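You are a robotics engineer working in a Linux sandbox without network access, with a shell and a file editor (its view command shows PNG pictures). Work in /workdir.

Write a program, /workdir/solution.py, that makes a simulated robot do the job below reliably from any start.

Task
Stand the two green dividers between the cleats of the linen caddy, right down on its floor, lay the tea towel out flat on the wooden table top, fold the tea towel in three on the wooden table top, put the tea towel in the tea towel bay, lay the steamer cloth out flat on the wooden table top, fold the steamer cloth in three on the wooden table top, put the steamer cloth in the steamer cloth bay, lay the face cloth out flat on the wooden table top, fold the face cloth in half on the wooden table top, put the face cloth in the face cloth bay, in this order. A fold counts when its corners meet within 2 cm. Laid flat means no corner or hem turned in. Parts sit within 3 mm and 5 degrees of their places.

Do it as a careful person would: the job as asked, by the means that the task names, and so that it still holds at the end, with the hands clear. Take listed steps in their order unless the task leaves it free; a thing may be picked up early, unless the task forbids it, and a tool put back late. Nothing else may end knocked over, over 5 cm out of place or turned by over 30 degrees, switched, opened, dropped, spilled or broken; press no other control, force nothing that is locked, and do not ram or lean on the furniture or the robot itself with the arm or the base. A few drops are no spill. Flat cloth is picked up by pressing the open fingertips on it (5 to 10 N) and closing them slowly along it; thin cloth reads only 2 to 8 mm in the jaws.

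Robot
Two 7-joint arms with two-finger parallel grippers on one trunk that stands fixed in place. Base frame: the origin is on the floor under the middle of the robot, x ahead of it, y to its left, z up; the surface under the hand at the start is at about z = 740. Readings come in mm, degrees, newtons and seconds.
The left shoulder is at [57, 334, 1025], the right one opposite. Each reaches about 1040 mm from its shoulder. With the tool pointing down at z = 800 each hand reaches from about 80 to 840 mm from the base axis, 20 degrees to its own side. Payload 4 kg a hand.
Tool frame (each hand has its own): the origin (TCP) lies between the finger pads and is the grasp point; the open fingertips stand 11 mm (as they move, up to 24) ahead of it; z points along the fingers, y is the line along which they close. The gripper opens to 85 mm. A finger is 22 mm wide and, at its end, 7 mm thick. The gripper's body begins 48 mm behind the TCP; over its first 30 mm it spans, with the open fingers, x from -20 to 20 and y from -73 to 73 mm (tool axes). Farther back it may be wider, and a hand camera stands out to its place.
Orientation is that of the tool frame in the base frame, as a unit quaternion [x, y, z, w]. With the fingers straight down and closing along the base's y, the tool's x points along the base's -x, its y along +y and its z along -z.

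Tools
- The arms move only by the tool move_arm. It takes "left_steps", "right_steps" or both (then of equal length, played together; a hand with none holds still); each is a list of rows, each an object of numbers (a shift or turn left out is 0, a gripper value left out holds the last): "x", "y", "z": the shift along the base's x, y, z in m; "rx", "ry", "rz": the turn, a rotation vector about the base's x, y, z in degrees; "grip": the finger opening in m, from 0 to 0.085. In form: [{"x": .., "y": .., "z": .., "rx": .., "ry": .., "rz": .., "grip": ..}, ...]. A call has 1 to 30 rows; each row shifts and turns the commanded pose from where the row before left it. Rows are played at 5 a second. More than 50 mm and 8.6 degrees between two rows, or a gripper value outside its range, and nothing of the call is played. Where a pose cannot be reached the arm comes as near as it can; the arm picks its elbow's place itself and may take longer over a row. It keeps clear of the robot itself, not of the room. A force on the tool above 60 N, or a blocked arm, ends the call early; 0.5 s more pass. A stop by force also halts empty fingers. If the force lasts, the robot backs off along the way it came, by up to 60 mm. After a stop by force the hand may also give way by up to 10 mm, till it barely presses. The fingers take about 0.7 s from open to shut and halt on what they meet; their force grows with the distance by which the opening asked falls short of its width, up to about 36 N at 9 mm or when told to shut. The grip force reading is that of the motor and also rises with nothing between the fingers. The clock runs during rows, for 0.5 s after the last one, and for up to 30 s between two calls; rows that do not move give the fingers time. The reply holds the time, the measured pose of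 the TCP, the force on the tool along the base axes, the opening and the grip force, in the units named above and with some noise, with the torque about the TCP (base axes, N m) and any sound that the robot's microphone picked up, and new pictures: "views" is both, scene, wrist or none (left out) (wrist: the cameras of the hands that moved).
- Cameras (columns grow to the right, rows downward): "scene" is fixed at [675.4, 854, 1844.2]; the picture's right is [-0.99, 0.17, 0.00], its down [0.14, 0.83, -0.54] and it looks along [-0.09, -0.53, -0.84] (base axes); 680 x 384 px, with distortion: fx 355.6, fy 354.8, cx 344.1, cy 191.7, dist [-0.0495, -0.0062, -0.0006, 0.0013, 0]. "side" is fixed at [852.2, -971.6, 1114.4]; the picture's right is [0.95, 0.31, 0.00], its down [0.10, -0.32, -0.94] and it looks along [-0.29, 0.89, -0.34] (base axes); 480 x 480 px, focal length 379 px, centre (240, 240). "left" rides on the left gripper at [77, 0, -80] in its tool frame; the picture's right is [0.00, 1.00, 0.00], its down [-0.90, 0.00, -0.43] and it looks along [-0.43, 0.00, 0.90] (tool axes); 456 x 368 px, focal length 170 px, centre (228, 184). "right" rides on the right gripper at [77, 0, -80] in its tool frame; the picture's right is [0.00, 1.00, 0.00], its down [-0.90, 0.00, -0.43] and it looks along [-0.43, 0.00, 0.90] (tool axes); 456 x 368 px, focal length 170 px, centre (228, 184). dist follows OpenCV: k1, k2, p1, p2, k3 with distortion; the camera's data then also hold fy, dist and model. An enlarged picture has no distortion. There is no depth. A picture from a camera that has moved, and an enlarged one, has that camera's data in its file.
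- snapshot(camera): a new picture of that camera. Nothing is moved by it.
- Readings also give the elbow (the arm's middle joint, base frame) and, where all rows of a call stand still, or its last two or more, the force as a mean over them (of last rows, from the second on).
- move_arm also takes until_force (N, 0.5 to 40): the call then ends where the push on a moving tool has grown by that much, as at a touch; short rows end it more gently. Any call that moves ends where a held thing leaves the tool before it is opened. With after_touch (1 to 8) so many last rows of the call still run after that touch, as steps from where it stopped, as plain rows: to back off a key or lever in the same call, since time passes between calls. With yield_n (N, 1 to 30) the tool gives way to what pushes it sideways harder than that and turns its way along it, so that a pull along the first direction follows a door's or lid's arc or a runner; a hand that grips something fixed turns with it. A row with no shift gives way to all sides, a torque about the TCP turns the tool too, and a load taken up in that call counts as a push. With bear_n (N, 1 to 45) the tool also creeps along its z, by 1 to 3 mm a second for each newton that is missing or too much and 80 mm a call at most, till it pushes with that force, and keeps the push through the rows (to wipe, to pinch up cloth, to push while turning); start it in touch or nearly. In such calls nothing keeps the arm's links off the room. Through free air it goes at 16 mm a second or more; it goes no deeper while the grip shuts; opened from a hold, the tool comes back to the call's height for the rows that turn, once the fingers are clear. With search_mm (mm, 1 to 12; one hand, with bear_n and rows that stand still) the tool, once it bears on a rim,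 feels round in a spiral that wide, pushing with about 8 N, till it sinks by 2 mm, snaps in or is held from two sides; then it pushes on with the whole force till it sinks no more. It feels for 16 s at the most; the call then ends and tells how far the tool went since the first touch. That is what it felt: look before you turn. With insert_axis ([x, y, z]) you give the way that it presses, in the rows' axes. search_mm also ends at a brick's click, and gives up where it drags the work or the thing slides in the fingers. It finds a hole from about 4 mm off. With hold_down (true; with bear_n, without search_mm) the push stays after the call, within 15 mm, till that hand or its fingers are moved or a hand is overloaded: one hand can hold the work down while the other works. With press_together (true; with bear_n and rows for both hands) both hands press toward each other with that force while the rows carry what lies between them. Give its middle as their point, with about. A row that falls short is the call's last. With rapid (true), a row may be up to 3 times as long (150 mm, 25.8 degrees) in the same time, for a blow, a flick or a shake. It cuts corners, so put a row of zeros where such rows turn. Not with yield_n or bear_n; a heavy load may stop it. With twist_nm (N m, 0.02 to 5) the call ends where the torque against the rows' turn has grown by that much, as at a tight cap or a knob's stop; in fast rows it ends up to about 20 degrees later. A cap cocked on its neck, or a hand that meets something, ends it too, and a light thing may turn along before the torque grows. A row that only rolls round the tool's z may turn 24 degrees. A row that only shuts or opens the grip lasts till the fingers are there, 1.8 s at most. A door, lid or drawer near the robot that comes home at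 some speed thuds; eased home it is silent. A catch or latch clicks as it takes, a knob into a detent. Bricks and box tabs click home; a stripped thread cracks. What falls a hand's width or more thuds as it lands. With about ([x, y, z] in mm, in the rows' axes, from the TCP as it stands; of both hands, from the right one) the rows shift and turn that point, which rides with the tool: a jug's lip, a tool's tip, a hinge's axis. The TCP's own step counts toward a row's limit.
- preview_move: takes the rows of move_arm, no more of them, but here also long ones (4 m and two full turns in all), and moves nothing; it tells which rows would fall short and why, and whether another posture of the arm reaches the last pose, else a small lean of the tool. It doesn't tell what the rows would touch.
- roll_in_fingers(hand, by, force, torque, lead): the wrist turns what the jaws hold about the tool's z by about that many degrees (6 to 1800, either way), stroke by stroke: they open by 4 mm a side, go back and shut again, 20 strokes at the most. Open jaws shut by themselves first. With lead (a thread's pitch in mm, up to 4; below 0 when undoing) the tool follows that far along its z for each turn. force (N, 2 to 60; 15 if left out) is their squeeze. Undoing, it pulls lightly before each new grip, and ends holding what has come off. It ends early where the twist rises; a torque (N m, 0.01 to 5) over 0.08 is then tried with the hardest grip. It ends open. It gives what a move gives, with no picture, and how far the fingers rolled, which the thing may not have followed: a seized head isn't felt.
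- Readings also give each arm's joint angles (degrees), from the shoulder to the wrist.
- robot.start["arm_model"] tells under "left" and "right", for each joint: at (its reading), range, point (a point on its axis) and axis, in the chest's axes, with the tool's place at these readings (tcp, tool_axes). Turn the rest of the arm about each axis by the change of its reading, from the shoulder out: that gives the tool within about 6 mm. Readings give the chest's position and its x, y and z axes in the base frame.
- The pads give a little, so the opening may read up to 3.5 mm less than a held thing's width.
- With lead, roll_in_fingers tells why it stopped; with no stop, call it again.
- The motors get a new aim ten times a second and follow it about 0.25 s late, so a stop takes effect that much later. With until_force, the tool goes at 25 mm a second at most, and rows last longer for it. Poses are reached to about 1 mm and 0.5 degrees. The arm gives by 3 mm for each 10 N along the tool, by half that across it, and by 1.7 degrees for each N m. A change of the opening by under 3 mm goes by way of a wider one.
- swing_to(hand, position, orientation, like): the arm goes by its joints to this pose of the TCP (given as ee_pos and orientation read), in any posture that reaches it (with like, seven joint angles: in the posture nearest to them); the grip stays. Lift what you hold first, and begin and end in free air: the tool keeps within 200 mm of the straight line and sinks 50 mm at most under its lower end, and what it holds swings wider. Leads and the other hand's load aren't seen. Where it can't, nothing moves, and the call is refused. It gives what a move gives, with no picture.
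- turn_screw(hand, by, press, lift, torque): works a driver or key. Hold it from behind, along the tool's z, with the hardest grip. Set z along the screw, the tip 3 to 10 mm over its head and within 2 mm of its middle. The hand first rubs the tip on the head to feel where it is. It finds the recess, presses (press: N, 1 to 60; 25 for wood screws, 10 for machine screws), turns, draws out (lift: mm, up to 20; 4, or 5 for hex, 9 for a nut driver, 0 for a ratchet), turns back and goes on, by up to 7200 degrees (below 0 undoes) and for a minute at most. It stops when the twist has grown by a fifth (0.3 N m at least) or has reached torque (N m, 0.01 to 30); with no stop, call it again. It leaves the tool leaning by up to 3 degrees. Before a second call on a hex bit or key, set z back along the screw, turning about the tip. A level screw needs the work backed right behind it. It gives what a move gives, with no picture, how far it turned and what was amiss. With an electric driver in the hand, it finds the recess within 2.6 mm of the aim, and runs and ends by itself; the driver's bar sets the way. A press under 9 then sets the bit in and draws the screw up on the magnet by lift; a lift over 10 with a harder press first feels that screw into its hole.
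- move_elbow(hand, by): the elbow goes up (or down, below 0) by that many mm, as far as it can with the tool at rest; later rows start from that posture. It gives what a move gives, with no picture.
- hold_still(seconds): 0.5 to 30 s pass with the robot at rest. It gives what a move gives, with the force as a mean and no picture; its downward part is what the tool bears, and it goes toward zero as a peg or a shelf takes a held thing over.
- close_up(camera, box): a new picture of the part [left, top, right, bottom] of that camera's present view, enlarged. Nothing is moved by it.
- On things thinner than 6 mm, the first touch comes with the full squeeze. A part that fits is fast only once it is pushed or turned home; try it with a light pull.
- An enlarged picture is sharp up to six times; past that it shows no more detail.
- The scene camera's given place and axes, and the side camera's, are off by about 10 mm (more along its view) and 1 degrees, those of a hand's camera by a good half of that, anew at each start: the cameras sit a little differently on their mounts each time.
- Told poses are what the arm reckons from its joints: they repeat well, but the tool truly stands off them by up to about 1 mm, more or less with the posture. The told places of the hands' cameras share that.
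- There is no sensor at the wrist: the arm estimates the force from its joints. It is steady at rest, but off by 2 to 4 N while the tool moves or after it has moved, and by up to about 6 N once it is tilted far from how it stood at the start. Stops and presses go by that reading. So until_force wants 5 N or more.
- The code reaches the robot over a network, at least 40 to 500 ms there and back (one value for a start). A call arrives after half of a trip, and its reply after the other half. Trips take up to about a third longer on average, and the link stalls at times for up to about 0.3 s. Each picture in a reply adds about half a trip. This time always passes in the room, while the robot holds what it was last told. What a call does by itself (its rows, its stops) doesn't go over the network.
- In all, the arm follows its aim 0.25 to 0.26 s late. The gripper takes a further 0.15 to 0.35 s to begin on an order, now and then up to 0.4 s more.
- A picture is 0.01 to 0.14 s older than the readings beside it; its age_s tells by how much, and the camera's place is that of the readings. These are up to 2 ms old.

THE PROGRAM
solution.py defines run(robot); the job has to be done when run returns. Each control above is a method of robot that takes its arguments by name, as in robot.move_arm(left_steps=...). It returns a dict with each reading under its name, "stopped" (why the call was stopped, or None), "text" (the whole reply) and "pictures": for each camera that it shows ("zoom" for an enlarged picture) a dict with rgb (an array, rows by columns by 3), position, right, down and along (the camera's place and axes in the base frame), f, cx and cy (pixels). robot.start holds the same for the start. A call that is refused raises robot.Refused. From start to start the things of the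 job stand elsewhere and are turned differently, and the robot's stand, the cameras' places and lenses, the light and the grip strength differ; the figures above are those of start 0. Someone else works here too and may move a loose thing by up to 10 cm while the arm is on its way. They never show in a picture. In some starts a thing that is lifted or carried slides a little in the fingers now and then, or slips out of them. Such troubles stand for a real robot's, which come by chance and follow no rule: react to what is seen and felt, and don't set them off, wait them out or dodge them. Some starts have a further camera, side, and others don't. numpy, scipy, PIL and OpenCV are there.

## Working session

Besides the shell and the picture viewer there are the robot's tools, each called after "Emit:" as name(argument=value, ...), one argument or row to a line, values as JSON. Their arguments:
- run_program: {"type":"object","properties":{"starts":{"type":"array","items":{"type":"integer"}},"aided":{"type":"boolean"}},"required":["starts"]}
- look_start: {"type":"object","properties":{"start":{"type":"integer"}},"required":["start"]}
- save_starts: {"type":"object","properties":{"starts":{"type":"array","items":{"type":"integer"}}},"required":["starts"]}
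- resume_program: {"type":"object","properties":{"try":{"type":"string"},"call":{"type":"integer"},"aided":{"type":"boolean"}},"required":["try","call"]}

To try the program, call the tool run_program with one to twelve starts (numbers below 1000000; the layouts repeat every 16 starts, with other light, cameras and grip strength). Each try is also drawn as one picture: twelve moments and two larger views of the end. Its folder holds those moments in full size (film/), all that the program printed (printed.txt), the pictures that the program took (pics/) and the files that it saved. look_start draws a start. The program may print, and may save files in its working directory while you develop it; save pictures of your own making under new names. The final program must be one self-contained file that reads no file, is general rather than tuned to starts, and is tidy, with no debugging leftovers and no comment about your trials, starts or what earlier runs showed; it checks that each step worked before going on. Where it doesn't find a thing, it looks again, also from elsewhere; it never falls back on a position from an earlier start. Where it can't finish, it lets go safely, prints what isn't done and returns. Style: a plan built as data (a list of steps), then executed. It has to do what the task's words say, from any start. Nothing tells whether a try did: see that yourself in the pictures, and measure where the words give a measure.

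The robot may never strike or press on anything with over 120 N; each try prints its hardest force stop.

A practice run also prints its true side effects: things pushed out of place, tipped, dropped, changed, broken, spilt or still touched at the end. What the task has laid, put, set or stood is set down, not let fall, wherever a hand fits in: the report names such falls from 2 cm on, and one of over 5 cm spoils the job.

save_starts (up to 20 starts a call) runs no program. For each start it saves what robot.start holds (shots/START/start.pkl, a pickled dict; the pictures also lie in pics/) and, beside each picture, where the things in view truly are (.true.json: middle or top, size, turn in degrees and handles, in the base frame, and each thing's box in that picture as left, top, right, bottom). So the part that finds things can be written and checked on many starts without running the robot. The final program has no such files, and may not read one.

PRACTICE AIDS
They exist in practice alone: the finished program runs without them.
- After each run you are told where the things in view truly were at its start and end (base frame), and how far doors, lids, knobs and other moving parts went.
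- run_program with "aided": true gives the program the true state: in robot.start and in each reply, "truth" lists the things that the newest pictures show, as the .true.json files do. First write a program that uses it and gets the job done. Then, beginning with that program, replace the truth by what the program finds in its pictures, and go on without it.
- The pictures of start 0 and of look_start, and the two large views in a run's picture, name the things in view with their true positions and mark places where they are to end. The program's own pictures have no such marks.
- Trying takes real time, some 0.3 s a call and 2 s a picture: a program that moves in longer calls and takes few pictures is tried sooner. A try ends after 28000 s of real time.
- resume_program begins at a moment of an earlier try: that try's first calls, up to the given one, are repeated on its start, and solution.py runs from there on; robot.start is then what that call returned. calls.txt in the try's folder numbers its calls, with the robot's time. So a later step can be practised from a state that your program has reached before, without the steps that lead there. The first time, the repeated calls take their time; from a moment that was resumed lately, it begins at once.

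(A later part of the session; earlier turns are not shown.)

Emit:
run_program(
  starts=[32,33,34,35,36,38,40,41,42,44,46,43],
  aided=true,
)

```text
start 32: the program ran to its end; ended at 248 s after 182 calls; force stops 0; side effects: none; picture: runs/033_start32/film.png
truly, at the start (base frame, mm): caddy divider middle [584.0, 6.0, 761.0], turned 3.0 degrees; caddy divider middle [542.0, -59.0, 761.0], turned -1.0 degrees; tea towel middle [402.0, 385.0, 756.0], its own corners [[360.0, 509.0, 759.0], [326.0, 453.0, 741.0], [536.0, 284.0, 741.0], [403.0, 390.0, 768.0]], 26% lying open; wooden table top top [651.0, 150.0, 740.0], turned -90.0 degrees; tea towel bay top [434.0, -260.0, 746.0], turned -90.0 degrees; steamer cloth middle [671.0, 411.0, 756.0], its own corners [[641.0, 472.0, 743.0], [671.0, 373.0, 741.0], [701.0, 314.0, 741.0], [711.0, 525.0, 741.0]], 32% lying open; steamer cloth bay top [588.0, -260.0, 746.0], turned -90.0 degrees; face cloth middle [764.0, 107.0, 757.0], its own corners [[705.0, 182.0, 743.0], [727.0, 60.0, 743.0], [847.0, 4.0, 743.0], [809.0, 192.0, 744.0]], 34% lying open; face cloth bay top [738.0, -260.0, 746.0], turned -90.0 degrees; linen caddy middle [584.0, -260.0, 762.0], turned -90.0 degrees
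truly, at the end (base frame, mm): caddy divider middle [584.0, 6.0, 761.0], turned 2.0 degrees; caddy divider middle [543.0, -35.0, 746.0], turned -1.0 degrees; tea towel middle [402.0, 385.0, 756.0], its own corners [[360.0, 509.0, 759.0], [326.0, 453.0, 741.0], [536.0, 284.0, 741.0], [403.0, 390.0, 768.0]], 26% lying open; wooden table top top [651.0, 150.0, 740.0], turned -90.0 degrees; tea towel bay top [434.0, -260.0, 746.0], turned -90.0 degrees; steamer cloth middle [671.0, 411.0, 756.0], its own corners [[641.0, 472.0, 743.0], [671.0, 373.0, 741.0], [701.0, 314.0, 741.0], [711.0, 525.0, 741.0]], 32% lying open; steamer cloth bay top [588.0, -260.0, 746.0], turned -90.0 degrees; face cloth middle [764.0, 107.0, 757.0], its own corners [[705.0, 182.0, 743.0], [727.0, 60.0, 743.0], [847.0, 4.0, 743.0], [809.0, 192.0, 744.0]], 34% lying open; face cloth bay top [738.0, -260.0, 746.0], turned -90.0 degrees; linen caddy middle [584.0, -260.0, 762.0], turned -90.0 degrees
s!!!!!!!!

start 33: the program ran to its end; ended at 1078 s after 612 calls; force stops 0; side effects: none; picture: runs/033_start33/film.png
truly, at the start (base frame, mm): caddy divider middle [426.0, 251.0, 761.0], turned -7.0 degrees; caddy divider middle [562.0, 132.0, 761.0], turned 7.0 degrees; tea towel middle [367.0, 515.0, 755.0], its own corners [[320.0, 645.0, 767.0], [302.0, 588.0, 742.0], [484.0, 471.0, 741.0], [397.0, 474.0, 757.0]], 25% lying open; wooden table top top [601.0, 300.0, 740.0], turned -90.0 degrees; tea towel bay top [384.0, -110.0, 746.0], turned -90.0 degrees; steamer cloth middle [616.0, 584.0, 759.0], its own corners [[567.0, 629.0, 741.0], [621.0, 532.0, 741.0], [577.0, 552.0, 796.0], [621.0, 700.0, 741.0]], 25% lying open; steamer cloth bay top [538.0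, -110.0, 746.0], turned -90.0 degrees; face cloth middle [761.0, 302.0, 759.0], its own corners [[675.0, 337.0, 743.0], [718.0, 263.0, 744.0], [882.0, 239.0, 743.0], [752.0, 400.0, 745.0]], 37% lying open; face cloth bay top [688.0, -110.0, 746.0], turned -90.0 degrees; linen caddy middle [534.0, -110.0, 762.0], turned -90.0 degrees
truly, at the end (base frame, mm): caddy divider middle [467.0, -107.0, 767.0], turned 90.0 degrees; caddy divider middle [597.0, -107.0, 767.0], turned 90.0 degrees; tea towel middle [372.0, -107.0, 751.0], its own corners [[428.0, -239.0, 754.0], [432.0, 13.0, 747.0], [318.0, 14.0, 748.0], [322.0, -226.0, 755.0]], 33% lying open; wooden table top top [601.0, 300.0, 740.0], turned -90.0 degrees; tea towel bay top [378.0, -108.0, 746.0], turned -90.0 degrees; steamer cloth middle [485.0, 252.0, 742.0], its own corners [[365.0, 380.0, 748.0], [399.0, 171.0, 741.0], [611.0, 120.0, 744.0], [600.0, 366.0, 756.0]], 92% lying open; steamer cloth bay top [531.0, -108.0, 746.0], turned -90.0 degrees; face cloth middle [502.0, 792.0, 750.0], its own corners [[442.0, 764.0, 743.0], [655.0, 824.0, 743.0], [509.0, 926.0, 739.0], [347.0, 741.0, 746.0]], 58% lying open; face cloth bay top [681.0, -107.0, 746.0], turned -90.0 degrees; linen caddy middle [528.0, -108.0, 762.0], turned -90.0 degrees
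sddLFP!!

start 34: the program ran to its end; ended at 1067 s after 580 calls; force stops 0; side effects: none; picture: runs/033_start34/film.png
truly, at the start (base frame, mm): caddy divider middle [420.0, 173.0, 761.0], turned 34.0 degrees; caddy divider middle [408.0, 49.0, 761.0], turned 4.0 degrees; tea towel middle [320.0, 447.0, 756.0], its own corners [[240.0, 563.0, 764.0], [222.0, 504.0, 741.0], [462.0, 391.0, 741.0], [444.0, 418.0, 741.0]], 27% lying open; wooden table top top [551.0, 250.0, 740.0], turned -90.0 degrees; tea towel bay top [334.0, -160.0, 746.0], turned -90.0 degrees; steamer cloth middle [622.0, 489.0, 755.0], its own corners [[607.0, 542.0, 741.0], [587.0, 440.0, 748.0], [626.0, 411.0, 748.0], [686.0, 595.0, 741.0]], 32% lying open; steamer cloth bay top [488.0, -160.0, 746.0], turned -90.0 degrees; face cloth middle [654.0, 217.0, 760.0], its own corners [[580.0, 281.0, 743.0], [602.0, 180.0, 743.0], [777.0, 137.0, 743.0], [698.0, 306.0, 744.0]], 34% lying open; face cloth bay top [638.0, -160.0, 746.0], turned -90.0 degrees; linen caddy middle [484.0, -160.0, 762.0], turned -90.0 degrees
truly, at the end (base frame, mm): caddy divider middle [416.0, -157.0, 767.0], turned 90.0 degrees; caddy divider middle [546.0, -158.0, 767.0], turned 90.0 degrees; tea towel middle [320.0, 447.0, 756.0], its own corners [[240.0, 563.0, 764.0], [222.0, 504.0, 741.0], [462.0, 391.0, 741.0], [444.0, 417.0, 741.0]], 27% lying open; wooden table top top [551.0, 250.0, 740.0], turned -90.0 degrees; tea towel bay top [327.0, -158.0, 746.0], turned -90.0 degrees; steamer cloth middle [476.0, -154.0, 752.0], its own corners [[522.0, -280.0, 753.0], [524.0, -38.0, 748.0], [442.0, -36.0, 759.0], [453.0, -261.0, 748.0]], 34% lying open; steamer cloth bay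 top [480.0, -158.0, 746.0], turned -90.0 degrees; face cloth middle [466.0, 215.0, 743.0], its own corners [[607.0, 112.0, 744.0], [567.0, 356.0, 743.0], [328.0, 311.0, 744.0], [363.0, 73.0, 744.0]], 100% lying open; face cloth bay top [630.0, -158.0, 746.0], turned -90.0 degrees; linen caddy middle [477.0, -158.0, 762.0], turned -90.0 degrees; orange t-shirt middle [355.0, -544.0, 777.0], its own corners (two of the hem, then the upper outer ends) [[285.0, -546.0, 747.0], [346.0, -547.0, 746.0], [385.0, -641.0, 746.0], [298.0, -466.0, 751.0]], the middle of its top edge [440.0, -543.0, 748.0], 19% lying open; washing basket middle [453.0, -555.0, 777.0], turned -90.0 degrees; orange t-shirt middle [557.0, -563.0, 778.0], its own corners (two of the hem, then the upper outer ends) [[541.0, -606.0, 746.0], [544.0, -540.0, 746.0], [540.0, -473.0, 746.0], [596.0, -621.0, 746.0]], the middle of its top edge [561.0, -526.0, 793.0], 18% lying open
sdd!L!L!LFP!!!!!

start 35: the program ran to its end; ended at 1081 s after 584 calls; force stops 0; side effects: none; picture: runs/033_start35/film.png
truly, at the start (base frame, mm): caddy divider middle [476.0, 71.0, 761.0], turned 150.0 degrees; caddy divider middle [514.0, -41.0, 761.0], turned 2.0 degrees; tea towel middle [416.0, 406.0, 758.0], its own corners [[346.0, 520.0, 757.0], [331.0, 460.0, 741.0], [543.0, 317.0, 741.0], [433.0, 394.0, 783.0]], 24% lying open; wooden table top top [651.0, 150.0, 740.0], turned -90.0 degrees; tea towel bay top [434.0, -260.0, 746.0], turned -90.0 degrees; steamer cloth middle [718.0, 440.0, 759.0], its own corners [[654.0, 491.0, 741.0], [718.0, 381.0, 741.0], [682.0, 395.0, 765.0], [717.0, 545.0, 741.0]], 25% lying open; steamer cloth bay top [588.0, -260.0, 746.0], turned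 -90.0 degrees; face cloth middle [783.0, 155.0, 759.0], its own corners [[708.0, 220.0, 743.0], [729.0, 123.0, 743.0], [881.0, 50.0, 743.0], [809.0, 252.0, 744.0]], 38% lying open; face cloth bay top [738.0, -260.0, 746.0], turned -90.0 degrees; linen caddy middle [584.0, -260.0, 762.0], turned -90.0 degrees
truly, at the end (base frame, mm): caddy divider middle [519.0, -258.0, 767.0], turned 90.0 degrees; caddy divider middle [649.0, -259.0, 767.0], turned 90.0 degrees; tea towel middle [425.0, -261.0, 753.0], its own corners [[468.0, -392.0, 753.0], [493.0, -147.0, 749.0], [371.0, -134.0, 748.0], [372.0, -376.0, 762.0]], 29% lying open; wooden table top top [651.0, 150.0, 740.0], turned -90.0 degrees; tea towel bay top [430.0, -259.0, 746.0], turned -90.0 degrees; steamer cloth middle [553.0, 114.0, 745.0], its own corners [[537.0, 230.0, 751.0], [529.0, 246.0, 747.0], [430.0, 20.0, 750.0], [564.0, -15.0, 755.0]], 55% lying open; steamer cloth bay top [584.0, -259.0, 746.0], turned -90.0 degrees; face cloth middle [729.0, -257.0, 753.0], its own corners [[773.0, -378.0, 749.0], [789.0, -379.0, 749.0], [791.0, -135.0, 762.0], [786.0, -139.0, 755.0]], 53% lying open; face cloth bay top [734.0, -259.0, 746.0], turned -90.0 degrees; linen caddy middle [580.0, -259.0, 762.0], turned -90.0 degrees
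s!!!ddLFPLFPL!

start 36: the program ran to its end; ended at 1061 s after 616 calls; force stops 0; side effects: none; picture: runs/033_start36/film.png
truly, at the start (base frame, mm): caddy divider middle [580.0, 105.0, 761.0], turned 67.0 degrees; caddy divider middle [509.0, -76.0, 761.0], turned 1.0 degrees; tea towel middle [465.0, 367.0, 755.0], its own corners [[434.0, 487.0, 753.0], [397.0, 436.0, 743.0], [597.0, 297.0, 741.0], [467.0, 351.0, 744.0]], 25% lying open; wooden table top top [651.0, 150.0, 740.0], turned -90.0 degrees; tea towel bay top [434.0, -260.0, 746.0], turned -90.0 degrees; steamer cloth middle [714.0, 398.0, 761.0], its own corners [[652.0, 428.0, 741.0], [705.0, 347.0, 741.0], [689.0, 361.0, 795.0], [735.0, 491.0, 741.0]], 22% lying open; steamer cloth bay top [588.0, -260.0, 746.0], turned -90.0 degrees; face cloth middle [828.0, 183.0, 759.0], its own corners [[763.0, 253.0, 743.0], [771.0, 155.0, 744.0], [916.0, 70.0, 743.0], [868.0, 277.0, 745.0]], 38% lying open; face cloth bay top [738.0, -260.0, 746.0], turned -90.0 degrees; linen caddy middle [584.0, -260.0, 762.0], turned -90.0 degrees
truly, at the end (base frame, mm): caddy divider middle [515.0, -257.0, 767.0], turned 90.0 degrees; caddy divider middle [645.0, -256.0, 767.0], turned 90.0 degrees; tea towel middle [413.0, -258.0, 752.0], its own corners [[462.0, -386.0, 765.0], [472.0, -150.0, 763.0], [365.0, -133.0, 748.0], [353.0, -373.0, 756.0]], 33% lying open; wooden table top top [651.0, 150.0, 740.0], turned -90.0 degrees; tea towel bay top [426.0, -257.0, 746.0], turned -90.0 degrees; steamer cloth middle [576.0, -257.0, 750.0], its own corners [[610.0, -135.0, 760.0], [541.0, -148.0, 761.0], [535.0, -381.0, 747.0], [612.0, -358.0, 755.0]], 33% lying open; steamer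 cloth bay top [579.0, -257.0, 746.0], turned -90.0 degrees; face cloth middle [581.0, 645.0, 750.0], its own corners [[651.0, 618.0, 743.0], [499.0, 615.0, 743.0], [440.0, 734.0, 749.0], [570.0, 564.0, 743.0]], 45% lying open; face cloth bay top [729.0, -256.0, 746.0], turned -90.0 degrees; linen caddy middle [576.0, -257.0, 762.0], turned -90.0 degrees; orange t-shirt middle [455.0, -644.0, 777.0], its own corners (two of the hem, then the upper outer ends) [[385.0, -646.0, 747.0], [446.0, -647.0, 746.0], [485.0, -741.0, 746.0], [398.0, -566.0, 751.0]], the middle of its top edge [540.0, -643.0, 748.0], 19% lying open; washing basket middle [553.0, -655.0, 777.0], turned -90.0 degrees; orange t-shirt middle [657.0, -663.0, 778.0], its own corners (two of the hem, then the upper outer ends) [[641.0, -706.0, 746.0], [644.0, -640.0, 746.0], [640.0, -573.0, 746.0], [696.0, -721.0, 746.0]], the middle of its top edge [661.0, -626.0, 793.0], 18% lying open
sddLF!LFP!L!LFP

start 38: the program ran to its end; ended at 1053 s after 591 calls; force stops 0; side effects: none; picture: runs/033_start38/film.png
truly, at the start (base frame, mm): caddy divider middle [638.0, 50.0, 761.0], turned 29.0 degrees; caddy divider middle [594.0, -53.0, 761.0], turned 1.0 degrees; tea towel middle [397.0, 398.0, 758.0], its own corners [[362.0, 526.0, 764.0], [331.0, 480.0, 742.0], [524.0, 283.0, 741.0], [468.0, 286.0, 745.0]], 23% lying open; wooden table top top [651.0, 150.0, 740.0], turned -90.0 degrees; tea towel bay top [434.0, -260.0, 746.0], turned -90.0 degrees; steamer cloth middle [640.0, 405.0, 754.0], its own corners [[609.0, 462.0, 743.0], [598.0, 364.0, 744.0], [661.0, 293.0, 741.0], [700.0, 517.0, 741.0]], 36% lying open; steamer cloth bay top [588.0, -260.0, 746.0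], turned -90.0 degrees; face cloth middle [801.0, 165.0, 759.0], its own corners [[695.0, 177.0, 743.0], [785.0, 100.0, 748.0], [938.0, 113.0, 745.0], [796.0, 267.0, 744.0]], 38% lying open; face cloth bay top [738.0, -260.0, 746.0], turned -90.0 degrees; linen caddy middle [584.0, -260.0, 762.0], turned -90.0 degrees
truly, at the end (base frame, mm): caddy divider middle [517.0, -258.0, 767.0], turned 90.0 degrees; caddy divider middle [647.0, -257.0, 767.0], turned 90.0 degrees; tea towel middle [427.0, -244.0, 754.0], its own corners [[410.0, -249.0, 747.0], [379.0, -127.0, 753.0], [479.0, -122.0, 751.0], [480.0, -373.0, 770.0]], 31% lying open; wooden table top top [651.0, 150.0, 740.0], turned -90.0 degrees; tea towel bay top [428.0, -259.0, 746.0], turned -90.0 degrees; steamer cloth middle [488.0, 94.0, 742.0], its own corners [[613.0, 223.0, 742.0], [362.0, 217.0, 745.0], [365.0, -26.0, 743.0], [613.0, -31.0, 745.0]], 96% lying open; steamer cloth bay top [582.0, -258.0, 746.0], turned -90.0 degrees; face cloth middle [720.0, -253.0, 753.0], its own corners [[769.0, -379.0, 755.0], [788.0, -133.0, 753.0], [777.0, -133.0, 749.0], [761.0, -378.0, 749.0]], 51% lying open; face cloth bay top [732.0, -258.0, 746.0], turned -90.0 degrees; linen caddy middle [578.0, -258.0, 762.0], turned -90.0 degrees; orange t-shirt middle [455.0, -644.0, 777.0], its own corners (two of the hem, then the upper outer ends) [[385.0, -646.0, 747.0], [446.0, -647.0, 746.0], [485.0, -741.0, 746.0], [398.0, -566.0, 751.0]], the middle of its top edge [540.0, -643.0, 748.0], 19% lying open; washing basket middle [553.0, -655.0, 777.0], turned -90.0 degrees; orange t-shirt middle [657.0, -663.0, 778.0], its own corners (two of the hem, then the upper outer ends) [[641.0, -706.0, 746.0], [644.0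, -640.0, 746.0], [640.0, -573.0, 746.0], [696.0, -721.0, 746.0]], the middle of its top edge [661.0, -626.0, 793.0], 18% lying open
truly, parts that move: hob four zone key slides from 0 (shut) to 2 (open) mm: -0 at the start, -0 to -0 on the way, -0 at the end; hob three zone key slides from 0 (shut) to 2 (open) mm: -0 at the start, -0 to -0 on the way, -0 at the end; hob two zone key slides from 0 (shut) to 2 (open) mm: -0 at the start, -0 to -0 on the way, -0 at the end
sdd!!!!LFPLFPL!!!L

start 40: the program ran to its end; ended at 998 s after 530 calls; force stops 0; side effects: none; picture: runs/033_start40/film.png
truly, at the start (base frame, mm): caddy divider middle [606.0, 52.0, 761.0], turned 1.0 degrees; caddy divider middle [589.0, -37.0, 761.0], turned -17.0 degrees; tea towel middle [465.0, 367.0, 755.0], its own corners [[434.0, 487.0, 753.0], [397.0, 436.0, 743.0], [597.0, 297.0, 741.0], [467.0, 351.0, 744.0]], 25% lying open; wooden table top top [651.0, 150.0, 740.0], turned -90.0 degrees; tea towel bay top [434.0, -260.0, 746.0], turned -90.0 degrees; steamer cloth middle [713.0, 391.0, 757.0], its own corners [[665.0, 445.0, 742.0], [687.0, 337.0, 741.0], [752.0, 311.0, 741.0], [760.0, 499.0, 741.0]], 31% lying open; steamer cloth bay top [588.0, -260.0, 746.0], turned -90.0 degrees; face cloth middle [757.0, 186.0, 759.0], its own corners [[681.0, 234.0, 745.0], [717.0, 137.0, 743.0], [886.0, 116.0, 743.0], [769.0, 284.0, 744.0]], 36% lying open; face cloth bay top [738.0, -260.0, 746.0], turned -90.0 degrees; orange t-shirt middle [455.0, -644.0, 777.0], its own corners (two of the hem, then the upper outer ends) [[385.0, -646.0, 747.0], [446.0, -647.0, 746.0], [485.0, -741.0, 746.0], [398.0, -566.0, 751.0]], the middle of its top edge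 [540.0, -643.0, 748.0], 19% lying open; washing basket middle [553.0, -655.0, 777.0], turned -90.0 degrees; orange t-shirt middle [657.0, -663.0, 778.0], its own corners (two of the hem, then the upper outer ends) [[641.0, -706.0, 746.0], [644.0, -640.0, 746.0], [640.0, -573.0, 746.0], [696.0, -721.0, 746.0]], the middle of its top edge [661.0, -626.0, 793.0], 18% lying open; linen caddy middle [584.0, -260.0, 762.0], turned -90.0 degrees
truly, at the end (base frame, mm): caddy divider middle [518.0, -259.0, 767.0], turned 90.0 degrees; caddy divider middle [647.0, -260.0, 767.0], turned 90.0 degrees; tea towel middle [420.0, -260.0, 751.0], its own corners [[487.0, -137.0, 758.0], [461.0, -385.0, 763.0], [350.0, -380.0, 747.0], [378.0, -139.0, 747.0]], 33% lying open; wooden table top top [651.0, 150.0, 740.0], turned -90.0 degrees; tea towel bay top [429.0, -259.0, 746.0], turned -90.0 degrees; steamer cloth middle [577.0, -257.0, 752.0], its own corners [[611.0, -381.0, 763.0], [613.0, -139.0, 759.0], [550.0, -132.0, 747.0], [556.0, -375.0, 746.0]], 32% lying open; steamer cloth bay top [582.0, -259.0, 746.0], turned -90.0 degrees; face cloth middle [710.0, -261.0, 756.0], its own corners [[756.0, -390.0, 753.0], [743.0, -388.0, 749.0], [760.0, -140.0, 749.0], [786.0, -147.0, 761.0]], 49% lying open; face cloth bay top [732.0, -260.0, 746.0], turned -90.0 degrees; linen caddy middle [579.0, -259.0, 762.0], turned -90.0 degrees; orange t-shirt middle [455.0, -644.0, 777.0], its own corners (two of the hem, then the upper outer ends) [[385.0, -646.0, 747.0], [446.0, -647.0, 746.0], [485.0, -741.0, 746.0], [398.0, -566.0, 751.0]], the middle of its top edge [540.0, -643.0, 748.0], 19% lying open
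sddL!LFP!!LFPLFP

start 41: the program ran to its end; ended at 1062 s after 537 calls; force stops 0; side effects: none; picture: runs/033_start41/film.png
truly, at the start (base frame, mm): caddy divider middle [559.0, 160.0, 761.0], turned -16.0 degrees; caddy divider middle [578.0, 41.0, 761.0], turned 4.0 degrees; tea towel middle [430.0, 497.0, 758.0], its own corners [[405.0, 617.0, 760.0], [377.0, 571.0, 742.0], [530.0, 399.0, 745.0], [433.0, 499.0, 793.0]], 25% lying open; wooden table top top [651.0, 250.0, 740.0], turned -90.0 degrees; tea towel bay top [434.0, -160.0, 746.0], turned -90.0 degrees; steamer cloth middle [719.0, 465.0, 755.0], its own corners [[681.0, 523.0, 742.0], [717.0, 411.0, 741.0], [740.0, 363.0, 741.0], [762.0, 576.0, 741.0]], 32% lying open; steamer cloth bay top [588.0, -160.0, 746.0], turned -90.0 degrees; face cloth middle [773.0, 246.0, 759.0], its own corners [[694.0, 297.0, 743.0], [725.0, 207.0, 743.0], [896.0, 167.0, 743.0], [783.0, 345.0, 744.0]], 38% lying open; face cloth bay top [738.0, -160.0, 746.0], turned -90.0 degrees; linen caddy middle [584.0, -160.0, 762.0], turned -90.0 degrees
truly, at the end (base frame, mm): caddy divider middle [517.0, -160.0, 767.0], turned 90.0 degrees; caddy divider middle [647.0, -159.0, 767.0], turned 90.0 degrees; tea towel middle [417.0, -157.0, 750.0], its own corners [[363.0, -31.0, 757.0], [362.0, -277.0, 749.0], [464.0, -288.0, 768.0], [475.0, -43.0, 753.0]], 34% lying open; wooden table top top [651.0, 250.0, 740.0], turned -90.0 degrees; tea towel bay top [428.0, -160.0, 746.0], turned -90.0 degrees; steamer cloth middle [574.0, -156.0, 750.0], its own corners [[615.0, -287.0, 763.0], [617.0, -37.0, 748.0], [538.0, -30.0, 751.0], [538.0, -274.0, 749.0]], 34% lying open; steamer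 cloth bay top [582.0, -160.0, 746.0], turned -90.0 degrees; face cloth middle [721.0, -159.0, 753.0], its own corners [[788.0, -283.0, 749.0], [786.0, -35.0, 753.0], [761.0, -32.0, 749.0], [766.0, -278.0, 749.0]], 55% lying open; face cloth bay top [732.0, -160.0, 746.0], turned -90.0 degrees; linen caddy middle [578.0, -160.0, 762.0], turned -90.0 degrees; orange t-shirt middle [455.0, -544.0, 777.0], its own corners (two of the hem, then the upper outer ends) [[385.0, -546.0, 747.0], [446.0, -547.0, 746.0], [485.0, -641.0, 746.0], [398.0, -466.0, 751.0]], the middle of its top edge [540.0, -543.0, 748.0], 19% lying open; washing basket middle [553.0, -555.0, 777.0], turned -90.0 degrees; orange t-shirt middle [657.0, -563.0, 778.0], its own corners (two of the hem, then the upper outer ends) [[641.0, -606.0, 746.0], [644.0, -540.0, 746.0], [640.0, -473.0, 746.0], [696.0, -621.0, 746.0]], the middle of its top edge [661.0, -526.0, 793.0], 18% lying open
sd!d!!!!!!!!LFPLFPLFP

start 42: the program ran to its end; ended at 1072 s after 624 calls; force stops 0; side effects: none; picture: runs/033_start42/film.png
truly, at the start (base frame, mm): caddy divider middle [467.0, 26.0, 761.0], turned 18.0 degrees; caddy divider middle [410.0, -64.0, 761.0], turned -6.0 degrees; tea towel middle [318.0, 371.0, 755.0], its own corners [[253.0, 483.0, 766.0], [230.0, 434.0, 744.0], [435.0, 281.0, 741.0], [345.0, 349.0, 761.0]], 27% lying open; wooden table top top [551.0, 150.0, 740.0], turned -90.0 degrees; tea towel bay top [335.0, -260.0, 746.0], turned -90.0 degrees; steamer cloth middle [620.0, 392.0, 762.0], its own corners [[565.0, 442.0, 742.0], [615.0, 334.0, 741.0], [595.0, 339.0, 757.0], [650.0, 480.0, 741.0]], 21% lying open; steamer cloth bay top [488.0, -260.0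, 746.0], turned -90.0 degrees; face cloth middle [649.0, 131.0, 758.0], its own corners [[563.0, 165.0, 743.0], [611.0, 76.0, 745.0], [784.0, 76.0, 743.0], [652.0, 231.0, 744.0]], 38% lying open; face cloth bay top [638.0, -260.0, 746.0], turned -90.0 degrees; linen caddy middle [485.0, -260.0, 762.0], turned -90.0 degrees
truly, at the end (base frame, mm): caddy divider middle [548.0, -257.0, 767.0], turned 90.0 degrees; caddy divider middle [418.0, -258.0, 767.0], turned 90.0 degrees; tea towel middle [317.0, -260.0, 751.0], its own corners [[261.0, -137.0, 759.0], [269.0, -377.0, 757.0], [388.0, -386.0, 760.0], [380.0, -148.0, 749.0]], 32% lying open; wooden table top top [551.0, 150.0, 740.0], turned -90.0 degrees; tea towel bay top [329.0, -259.0, 746.0], turned -90.0 degrees; steamer cloth middle [415.0, 97.0, 746.0], its own corners [[372.0, 198.0, 741.0], [376.0, 32.0, 741.0], [455.0, -1.0, 741.0], [514.0, 186.0, 741.0]], 63% lying open; steamer cloth bay top [483.0, -258.0, 746.0], turned -90.0 degrees; face cloth middle [457.0, 611.0, 749.0], its own corners [[329.0, 499.0, 743.0], [376.0, 691.0, 743.0], [614.0, 687.0, 748.0], [408.0, 689.0, 753.0]], 52% lying open; face cloth bay top [633.0, -257.0, 746.0], turned -90.0 degrees; linen caddy middle [479.0, -258.0, 762.0], turned -90.0 degrees
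truly, parts that move: hob four zone key slides from 0 (shut) to 2 (open) mm: -0 at the start, -0 to -0 on the way, -0 at the end; hob three zone key slides from 0 (shut) to 2 (open) mm: -0 at the start, -0 to -0 on the way, -0 at the end; hob two zone key slides from 0 (shut) to 2 (open) mm: -0 at the start, -0 to -0 on the way, -0 at the end
sd!d!LFP

start 44: the program ran to its end; ended at 904 s after 521 calls; force stops 0; side effects: none; picture: runs/033_start44/film.png
truly, at the start (base frame, mm): caddy divider middle [500.0, 235.0, 761.0], turned -41.0 degrees; caddy divider middle [514.0, 47.0, 761.0], turned 6.0 degrees; tea towel middle [434.0, 511.0, 754.0], its own corners [[380.0, 633.0, 752.0], [349.0, 571.0, 744.0], [565.0, 404.0, 746.0], [565.0, 483.0, 741.0]], 29% lying open; wooden table top top [651.0, 250.0, 740.0], turned -90.0 degrees; tea towel bay top [434.0, -160.0, 746.0], turned -90.0 degrees; steamer cloth middle [704.0, 533.0, 754.0], its own corners [[633.0, 580.0, 741.0], [685.0, 458.0, 742.0], [772.0, 465.0, 741.0], [691.0, 650.0, 741.0]], 36% lying open; steamer cloth bay top [588.0, -160.0, 746.0], turned -90.0 degrees; face cloth middle [792.0, 263.0, 758.0], its own corners [[708.0, 308.0, 743.0], [746.0, 214.0, 743.0], [930.0, 203.0, 743.0], [810.0, 356.0, 743.0]], 37% lying open; face cloth bay top [738.0, -160.0, 746.0], turned -90.0 degrees; linen caddy middle [584.0, -160.0, 762.0], turned -90.0 degrees
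truly, at the end (base frame, mm): caddy divider middle [516.0, -158.0, 767.0], turned -90.0 degrees; caddy divider middle [646.0, -157.0, 767.0], turned 90.0 degrees; tea towel middle [426.0, -149.0, 752.0], its own corners [[366.0, -40.0, 754.0], [372.0, -160.0, 747.0], [480.0, -282.0, 749.0], [483.0, -37.0, 749.0]], 32% lying open; wooden table top top [651.0, 250.0, 740.0], turned -90.0 degrees; tea towel bay top [427.0, -158.0, 746.0], turned -90.0 degrees; steamer cloth middle [583.0, -157.0, 751.0], its own corners [[616.0, -31.0, 765.0], [551.0, -46.0, 760.0], [534.0, -280.0, 762.0], [625.0, -277.0, 759.0]], 34% lying open; steamer cloth bay top [580.0, -158.0, 746.0], turned -90.0 degrees; face cloth middle [725.0, -155.0, 753.0], its own corners [[781.0, -281.0, 759.0], [767.0, -39.0, 755.0], [781.0, -29.0, 749.0], [778.0, -275.0, 749.0]], 53% lying open; face cloth bay top [730.0, -157.0, 746.0], turned -90.0 degrees; linen caddy middle [577.0, -158.0, 762.0], turned -90.0 degrees; orange t-shirt middle [455.0, -544.0, 777.0], its own corners (two of the hem, then the upper outer ends) [[385.0, -546.0, 747.0], [446.0, -547.0, 746.0], [485.0, -641.0, 746.0], [398.0, -466.0, 751.0]], the middle of its top edge [540.0, -543.0, 748.0], 19% lying open; washing basket middle [553.0, -555.0, 777.0], turned -90.0 degrees; orange t-shirt middle [657.0, -563.0, 778.0], its own corners (two of the hem, then the upper outer ends) [[641.0, -606.0, 746.0], [644.0, -540.0, 746.0], [640.0, -473.0, 746.0], [696.0, -621.0, 746.0]], the middle of its top edge [661.0, -526.0, 793.0], 18% lying open
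sdd!LFP!!LFP!!LFP

start 46: the program ran to its end; ended at 1067 s after 585 calls; force stops 0; side effects: none; picture: runs/033_start46/film.png
truly, at the start (base frame, mm): caddy divider middle [515.0, -4.0, 761.0], turned -176.0 degrees; caddy divider middle [586.0, -50.0, 761.0], turned 0.0 degrees; tea towel middle [423.0, 342.0, 756.0], its own corners [[369.0, 454.0, 755.0], [334.0, 393.0, 742.0], [563.0, 266.0, 742.0], [434.0, 321.0, 775.0]], 24% lying open; wooden table top top [651.0, 150.0, 740.0], turned -90.0 degrees; tea towel bay top [434.0, -260.0, 746.0], turned -90.0 degrees; steamer cloth middle [668.0, 436.0, 753.0], its own corners [[638.0, 492.0, 741.0], [665.0, 386.0, 741.0], [679.0, 342.0, 741.0], [723.0, 536.0, 741.0]], 28% lying open; steamer cloth bay top [588.0, -260.0, 746.0], turned -90.0 degrees; face cloth middle [781.0, 214.0, 759.0], its own corners [[692.0, 258.0, 743.0], [736.0, 168.0, 744.0], [908.0, 144.0, 743.0], [787.0, 315.0, 744.0]], 38% lying open; face cloth bay top [738.0, -260.0, 746.0], turned -90.0 degrees; linen caddy middle [584.0, -260.0, 762.0], turned -90.0 degrees
truly, at the end (base frame, mm): caddy divider middle [517.0, -257.0, 767.0], turned -90.0 degrees; caddy divider middle [647.0, -256.0, 767.0], turned 90.0 degrees; tea towel middle [559.0, 105.0, 742.0], its own corners [[368.0, 224.0, 741.0], [373.0, -25.0, 743.0], [750.0, 15.0, 741.0], [742.0, 232.0, 744.0]], 96% lying open; wooden table top top [651.0, 150.0, 740.0], turned -90.0 degrees; tea towel bay top [428.0, -257.0, 746.0], turned -90.0 degrees; steamer cloth middle [576.0, -256.0, 750.0], its own corners [[611.0, -129.0, 757.0], [542.0, -140.0, 758.0], [523.0, -345.0, 746.0], [612.0, -384.0, 751.0]], 34% lying open; steamer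 cloth bay top [581.0, -257.0, 746.0], turned -90.0 degrees; face cloth middle [730.0, -256.0, 753.0], its own corners [[790.0, -382.0, 752.0], [781.0, -376.0, 749.0], [782.0, -129.0, 749.0], [788.0, -136.0, 754.0]], 51% lying open; face cloth bay top [731.0, -256.0, 746.0], turned -90.0 degrees; linen caddy middle [578.0, -257.0, 762.0], turned -90.0 degrees
sddLFP!!!!!!LFP

start 43: the program ran to its end; ended at 1079 s after 586 calls; force stops 0; side effects: none; picture: runs/033_start43/film.png
truly, at the start (base frame, mm): caddy divider middle [557.0, 190.0, 761.0], turned 170.0 degrees; caddy divider middle [445.0, 60.0, 761.0], turned -4.0 degrees; tea towel middle [313.0, 431.0, 757.0], its own corners [[309.0, 552.0, 759.0], [256.0, 518.0, 743.0], [401.0, 314.0, 741.0], [330.0, 435.0, 781.0]], 24% lying open; wooden table top top [551.0, 250.0, 740.0], turned -90.0 degrees; tea towel bay top [334.0, -160.0, 746.0], turned -90.0 degrees; steamer cloth middle [615.0, 507.0, 759.0], its own corners [[549.0, 548.0, 741.0], [629.0, 462.0, 741.0], [576.0, 481.0, 763.0], [584.0, 613.0, 741.0]], 25% lying open; steamer cloth bay top [488.0, -160.0, 746.0], turned -90.0 degrees; face cloth middle [657.0, 286.0, 759.0], its own corners [[581.0, 334.0, 745.0], [617.0, 237.0, 743.0], [786.0, 216.0, 743.0], [669.0, 384.0, 744.0]], 36% lying open; face cloth bay top [638.0, -160.0, 746.0], turned -90.0 degrees; linen caddy middle [484.0, -160.0, 762.0], turned -90.0 degrees
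truly, at the end (base frame, mm): caddy divider middle [416.0, -156.0, 767.0], turned -90.0 degrees; caddy divider middle [546.0, -156.0, 767.0], turned 90.0 degrees; tea towel middle [629.0, 209.0, 751.0], its own corners [[457.0, 227.0, 763.0], [511.0, 236.0, 741.0], [741.0, 215.0, 741.0], [702.0, 224.0, 741.0]], 37% lying open; wooden table top top [551.0, 250.0, 740.0], turned -90.0 degrees; tea towel bay top [327.0, -157.0, 746.0], turned -90.0 degrees; steamer cloth middle [471.0, -151.0, 752.0], its own corners [[506.0, -29.0, 752.0], [513.0, -266.0, 762.0], [442.0, -271.0, 753.0], [444.0, -23.0, 749.0]], 31% lying open; steamer cloth bay top [480.0, -156.0, 746.0], turned -90.0 degrees; face cloth middle [627.0, -159.0, 752.0], its own corners [[657.0, -288.0, 750.0], [687.0, -43.0, 749.0], [693.0, -35.0, 753.0], [688.0, -282.0, 749.0]], 53% lying open; face cloth bay top [630.0, -155.0, 746.0], turned -90.0 degrees; linen caddy middle [477.0, -156.0, 762.0], turned -90.0 degrees; orange t-shirt middle [355.0, -544.0, 777.0], its own corners (two of the hem, then the upper outer ends) [[285.0, -546.0, 747.0], [346.0, -547.0, 746.0], [385.0, -641.0, 746.0], [298.0, -466.0, 751.0]], the middle of its top edge [440.0, -543.0, 748.0], 19% lying open; washing basket middle [453.0, -555.0, 777.0], turned -90.0 degrees; orange t-shirt middle [557.0, -563.0, 778.0], its own corners (two of the hem, then the upper outer ends) [[541.0, -606.0, 746.0], [544.0, -540.0, 746.0], [540.0, -473.0, 746.0], [596.0, -621.0, 746.0]], the middle of its top edge [561.0, -526.0, 793.0], 18% lying open
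sdd!LFP!!LFP
```

```bash
cd /workdir; ls dev; wc -l dev/p[0-9]_*.py; cat dev/p0_head.py dev/p1_arms.py
```

```text
base.py
both.sh
corners.py
dbg.py
dv.py
e1.py
e2.py
e3.py
e4.py
e5.py
e6.py
e7.py
e8.py
ed.py
lib.py
lk.sh
looks.py
mock.py
mont.py
old_p5_cloth.py
p0_head.py
p1_arms.py
p2_view.py
p3_bench.py
p4_dividers.py
p5_shape.py
p6_grip.py
p7_cloth.py
p8_plan.py
r1.py
r2.py
rs.py
seq.py
v1.py
v2.py
x5.py
x7.py
x8.py
x9.py
   58 dev/p0_head.py
  189 dev/p1_arms.py
  179 dev/p2_view.py
  205 dev/p3_bench.py
  139 dev/p4_dividers.py
  144 dev/p5_shape.py
  190 dev/p6_grip.py
  335 dev/p7_cloth.py
   38 dev/p8_plan.py
 1477 total
"""Fit the dividers into the linen caddy, then flatten, fold and stow three cloths."""
import itertools
import math
from collections import Counter, namedtuple
from functools import cached_property

import cv2
import numpy as np
from scipy.ndimage import gaussian_filter1d, minimum_filter1d
from scipy.optimize import least_squares
from scipy.spatial.transform import Rotation

HANDS = ("left", "right")
UP = np.array([0.0, 0.0, 1.0])


class Trouble(Exception):
    """A step did not work out as planned."""


class Undone(Trouble):
    """A cloth is no longer flat or folded, so its steps start over."""


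def unit(v):
    v = np.asarray(v, float)
    return v / max(np.linalg.norm(v), 1e-9)


def length(v):
    return float(np.linalg.norm(v))


def across(v):
    """The plane vector v turned a quarter to the left."""
    return np.array([-v[1], v[0]])


def at(xy, z):
    return np.array([xy[0], xy[1], z], float)


def heading(v):
    return math.degrees(math.atan2(v[1], v[0]))


def bearing(degrees):
    return np.array([math.cos(math.radians(degrees)), math.sin(math.radians(degrees))])


def turned(v, degrees):
    cos, sin = bearing(degrees)
    return cos * v + sin * across(v)


def wrap(degrees, period=360.0):
    return (degrees + period / 2) % period - period / 2


# ---------------------------------------------------------------- arms

Pose = namedtuple("Pose", "pos rot grip", defaults=(None, None, None))

WRIST_TO_TCP = 309.5
UPPER_ARM, FOREARM, ARM_RADIUS = 421.0, 314.5, 60.0
TIP = 24.0
HAND_BALLS = np.array([(0, 20, -2, 20), (0, -20, -2, 20), (0, 34, -55, 32), (0, -34, -55, 32), (0, 0, -120, 50), (82, 0, -85, 30),
                       (60, 0, -185, 36), (-55, 0, -125, 30), (0, 0, -200, 50), (0, 0, -255, 50)], float)


def tool(yaw=0.0, pitch=0.0, roll=0.0):
    """Fingers down, camera on the side that yaw points to; pitch swings the fingertips to that side, roll to the left."""
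    return Rotation.from_euler("ZYX", [yaw, -pitch, 180.0 + roll], degrees=True)


def yaw_of(pose):
    return heading(pose.rot.apply([0, -1, 0])) - 90


def tips_of(pose):
    return pose.pos + TIP * pose.rot.apply(UP)


def raised(pose, height, grip=None):
    return Pose(pose.pos + height * UP, pose.rot, grip)


def pivoted(pose, point, axis, degrees):
    """The pose turned about an axis through a point."""
    turn = Rotation.from_rotvec(degrees * np.asarray(axis), degrees=True)
    return Pose(point + turn.apply(pose.pos - point), turn * pose.rot, pose.grip)


def shifted(pose, shift):
    return pose._replace(pos=pose.pos + shift)


def between(start, end, share):
    turn = (end.rot * start.rot.inv()).as_rotvec()
    return Pose(start.pos + share * (end.pos - start.pos), Rotation.from_rotvec(share * turn) * start.rot)


def balls(pose):
    """Centres of the balls that enclose a hand."""
    return pose.pos + pose.rot.apply(HAND_BALLS[:, :3])


class Arms:
    """Moves both arms through absolute poses and knows what they can reach."""

    def __init__(self, robot):
        self.robot = robot
        self.state = dict(robot.start)
        self.model = robot.start["arm_model"]
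        self.chest = np.array(robot.start["chest position"], float)
        self.shoulder = {h: self.chest + self.model[h]["point"][1] for h in HANDS}
        self.aim = {h: self.measured(h) for h in HANDS}
        self.grip = {h: self.opening(h) for h in HANDS}

    def measured(self, hand):
        return Pose(np.array(self.state[hand + "_ee_pos"], float), Rotation.from_quat(self.state[hand + "_orientation"]))

    def opening(self, hand):
        return self.state[hand + "_opening"]

    def holds(self, hand):
        return self.grip[hand] == 0 and self.opening(hand) > 0.5

    def force(self, hand):
        return np.array(self.state[hand + "_force"], float)

    def azimuth(self, hand, place):
        return heading(place[:2] - self.shoulder[hand][:2])

    def limb(self, hand, pose):
        """The places of the elbow, held up, and of the wrist."""
        span = pose.pos - WRIST_TO_TCP * pose.rot.apply(UP) - self.shoulder[hand]
        along = (UPPER_ARM ** 2 - FOREARM ** 2 + span @ span) / (2 * length(span))
        upward = unit(UP - unit(span)[2] * unit(span))
        elbow = along * unit(span) + math.sqrt(max(UPPER_ARM ** 2 - along ** 2, 0)) * upward
        return self.shoulder[hand] + elbow, self.shoulder[hand] + span

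    def slack(self, hand, pose):
        """Room left before the pose is out of reach with the elbow up, in mm or degrees; below 0 if it is."""
        (camera_side, _, fingers), (elbow, wrist) = pose.rot.as_matrix().T, self.limb(hand, pose)
        reach = length(wrist - self.shoulder[hand])
        sideways = at(across(bearing(self.azimuth(hand, wrist))), 0)
        wrist_bend = math.degrees(math.acos(np.clip(unit(wrist - elbow) @ fingers, -1, 1)))
        twist = math.degrees(math.atan2(camera_side @ sideways, camera_side @ np.cross(fingers, sideways)))
        return min(715 - reach, reach - 265, 108 - wrist_bend, 155 - abs(twist))

    def gap(self, poses):
        """The room between the two arms with their hands in these poses."""
        bodies = []
        for hand, pose in poses.items():
            elbow, wrist = self.limb(hand, pose)
            links = np.r_[np.linspace(wrist, elbow, 6), np.linspace(elbow, self.shoulder[hand], 7)[1:4]]
            bodies.append((np.r_[balls(pose), links], np.r_[HAND_BALLS[:, 3], np.full(len(links), ARM_RADIUS)]))
        (one, radii), (other, other_radii) = bodies
        return float((np.linalg.norm(one[:, None] - other, axis=-1) - radii[:, None] - other_radii).min())

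    def path_gap(self, paths):
        """The least room between the arms while both hands run through their poses in step."""
        legs = zip(*map(itertools.pairwise, paths.values()))
        return min(self.gap({hand: between(*ends, share) for hand, ends in zip(paths, leg)}) for leg in legs for share in (1 / 3, 2 / 3, 1))

    def forward(self, hand, joints):
        """Tool pose and Jacobian for joint angles in degrees."""
        model = self.model[hand]
        rot, shift, axes, points = np.eye(3), np.zeros(3), [], []
        for axis, point, turn in zip(np.array(model["axis"]), np.array(model["point"]), np.radians(joints - model["at"])):
            axes.append(rot @ axis)
            points.append(rot @ point + shift)
            step = Rotation.from_rotvec(unit(axis) * turn).as_matrix()
            rot, shift = rot @ step, shift + rot @ (point - step @ point)
        tcp = rot @ model["tcp"] + shift
        jacobian = np.vstack([np.cross(axes, tcp - points).T / 300, np.transpose(axes)])
        return Pose(tcp + self.chest, Rotation.from_matrix(rot @ np.transpose(model["tool_axes"]))), jacobian

    def posture(self, hand, pose):
        """Joint angles that reach the pose with the elbow straight up."""
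        joints = np.array([-heading(pose.pos - self.shoulder[hand]), 25, 0, 85, 0, 60, 0], float)
        if self.model[hand]["axis"][0][2] > 0:
            joints[0] *= -1
        free = [0, 1, 3, 4, 5, 6]
        for _ in range(60):
            now, jacobian = self.forward(hand, joints)
            error = np.r_[(pose.pos - now.pos) / 300, (pose.rot * now.rot.inv()).as_rotvec()]
            if length(error) < 1e-3:
                break
            j = jacobian[:, free]
            joints[free] += np.clip(np.degrees(j.T @ np.linalg.solve(j @ j.T + 0.003 * np.eye(6), error)), -15, 15)
        return wrap(joints)

    def swing(self, hand, pose):
        """Go to the pose by the joints, ending with the elbow up."""
        self.state.update(self.robot.swing_to(hand=hand, position=pose.pos.tolist(), orientation=pose.rot.as_quat().tolist(),
                                              like=self.posture(hand, pose).tolist()))
        self.aim[hand] = self.measured(hand)

    def rows(self, paths, speed, rapid):
        """Rows that take the hands through their waypoints in step; leaves aim at the ends."""
        shift_limit, turn_limit = (149.0, 25.0) if rapid else (49.5, 8.4)
        rows = {h: [] for h in paths}
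        for leg in itertools.zip_longest(*paths.values(), fillvalue=Pose()):
            changes = {}
            for hand, goal in zip(paths, leg):
                start = self.aim[hand]
                end = Pose(start.pos if goal.pos is None else goal.pos, start.rot if goal.rot is None else goal.rot)
                changes[hand] = (end.pos - start.pos, (end.rot * start.rot.inv()).as_rotvec(degrees=True), goal.grip)
                self.aim[hand] = end
            count = max(1, *(math.ceil(max(length(shift) / min(speed / 5, shift_limit), length(turn) / turn_limit) - 1e-6)
                             for shift, turn, _ in changes.values()))
            for hand, (shift, turn, grip) in changes.items():
                row = dict(zip(("x", "y", "z", "rx", "ry", "rz"), (np.r_[shift / 1000, turn] / count).tolist()))
                if grip is not None:
                    row["grip"], self.grip[hand] = grip / 1000, grip
                rows[hand] += [row] * count
        return rows

    def move(self, paths, speed=250.0, **options):
        """Follow a pose or a list of poses with each hand named; tells whether they all arrived."""
        paths = {h: [p] if isinstance(p, Pose) else list(p) for h, p in paths.items()}
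        rapid = speed > 250
        if rapid:
            options["rapid"] = True
        rows = self.rows(paths, speed, rapid)
        for first in range(0, max(map(len, rows.values())), 30):
            reply = self.robot.move_arm(**{h + "_steps": r[first:first + 30] for h, r in rows.items()}, **options)
            self.state.update(reply)
            if reply["stopped"] or "out of reach" in reply["text"]:
                break
        astray = any(length(self.measured(hand).pos - self.aim[hand].pos) > 20 for hand in paths) and "bear_n" not in options
        self.aim.update({hand: self.measured(hand) for hand in paths})
        return not (reply["stopped"] or "out of reach" in reply["text"] or astray)

    def go(self, paths, speed=250.0):
        """A move that has to arrive."""
        if not self.move(paths, speed):
            raise Trouble("the arm did not get there: %s" % (self.state["stopped"] or "out of reach"))

    def settle(self, hand, pose):
        """Close in on a pose as exactly as the arm allows."""
        for _ in range(3):
            self.go({hand: [pose, Pose()]}, 100)
            if length(self.aim[hand].pos - pose.pos) < 0.7:
                break
```

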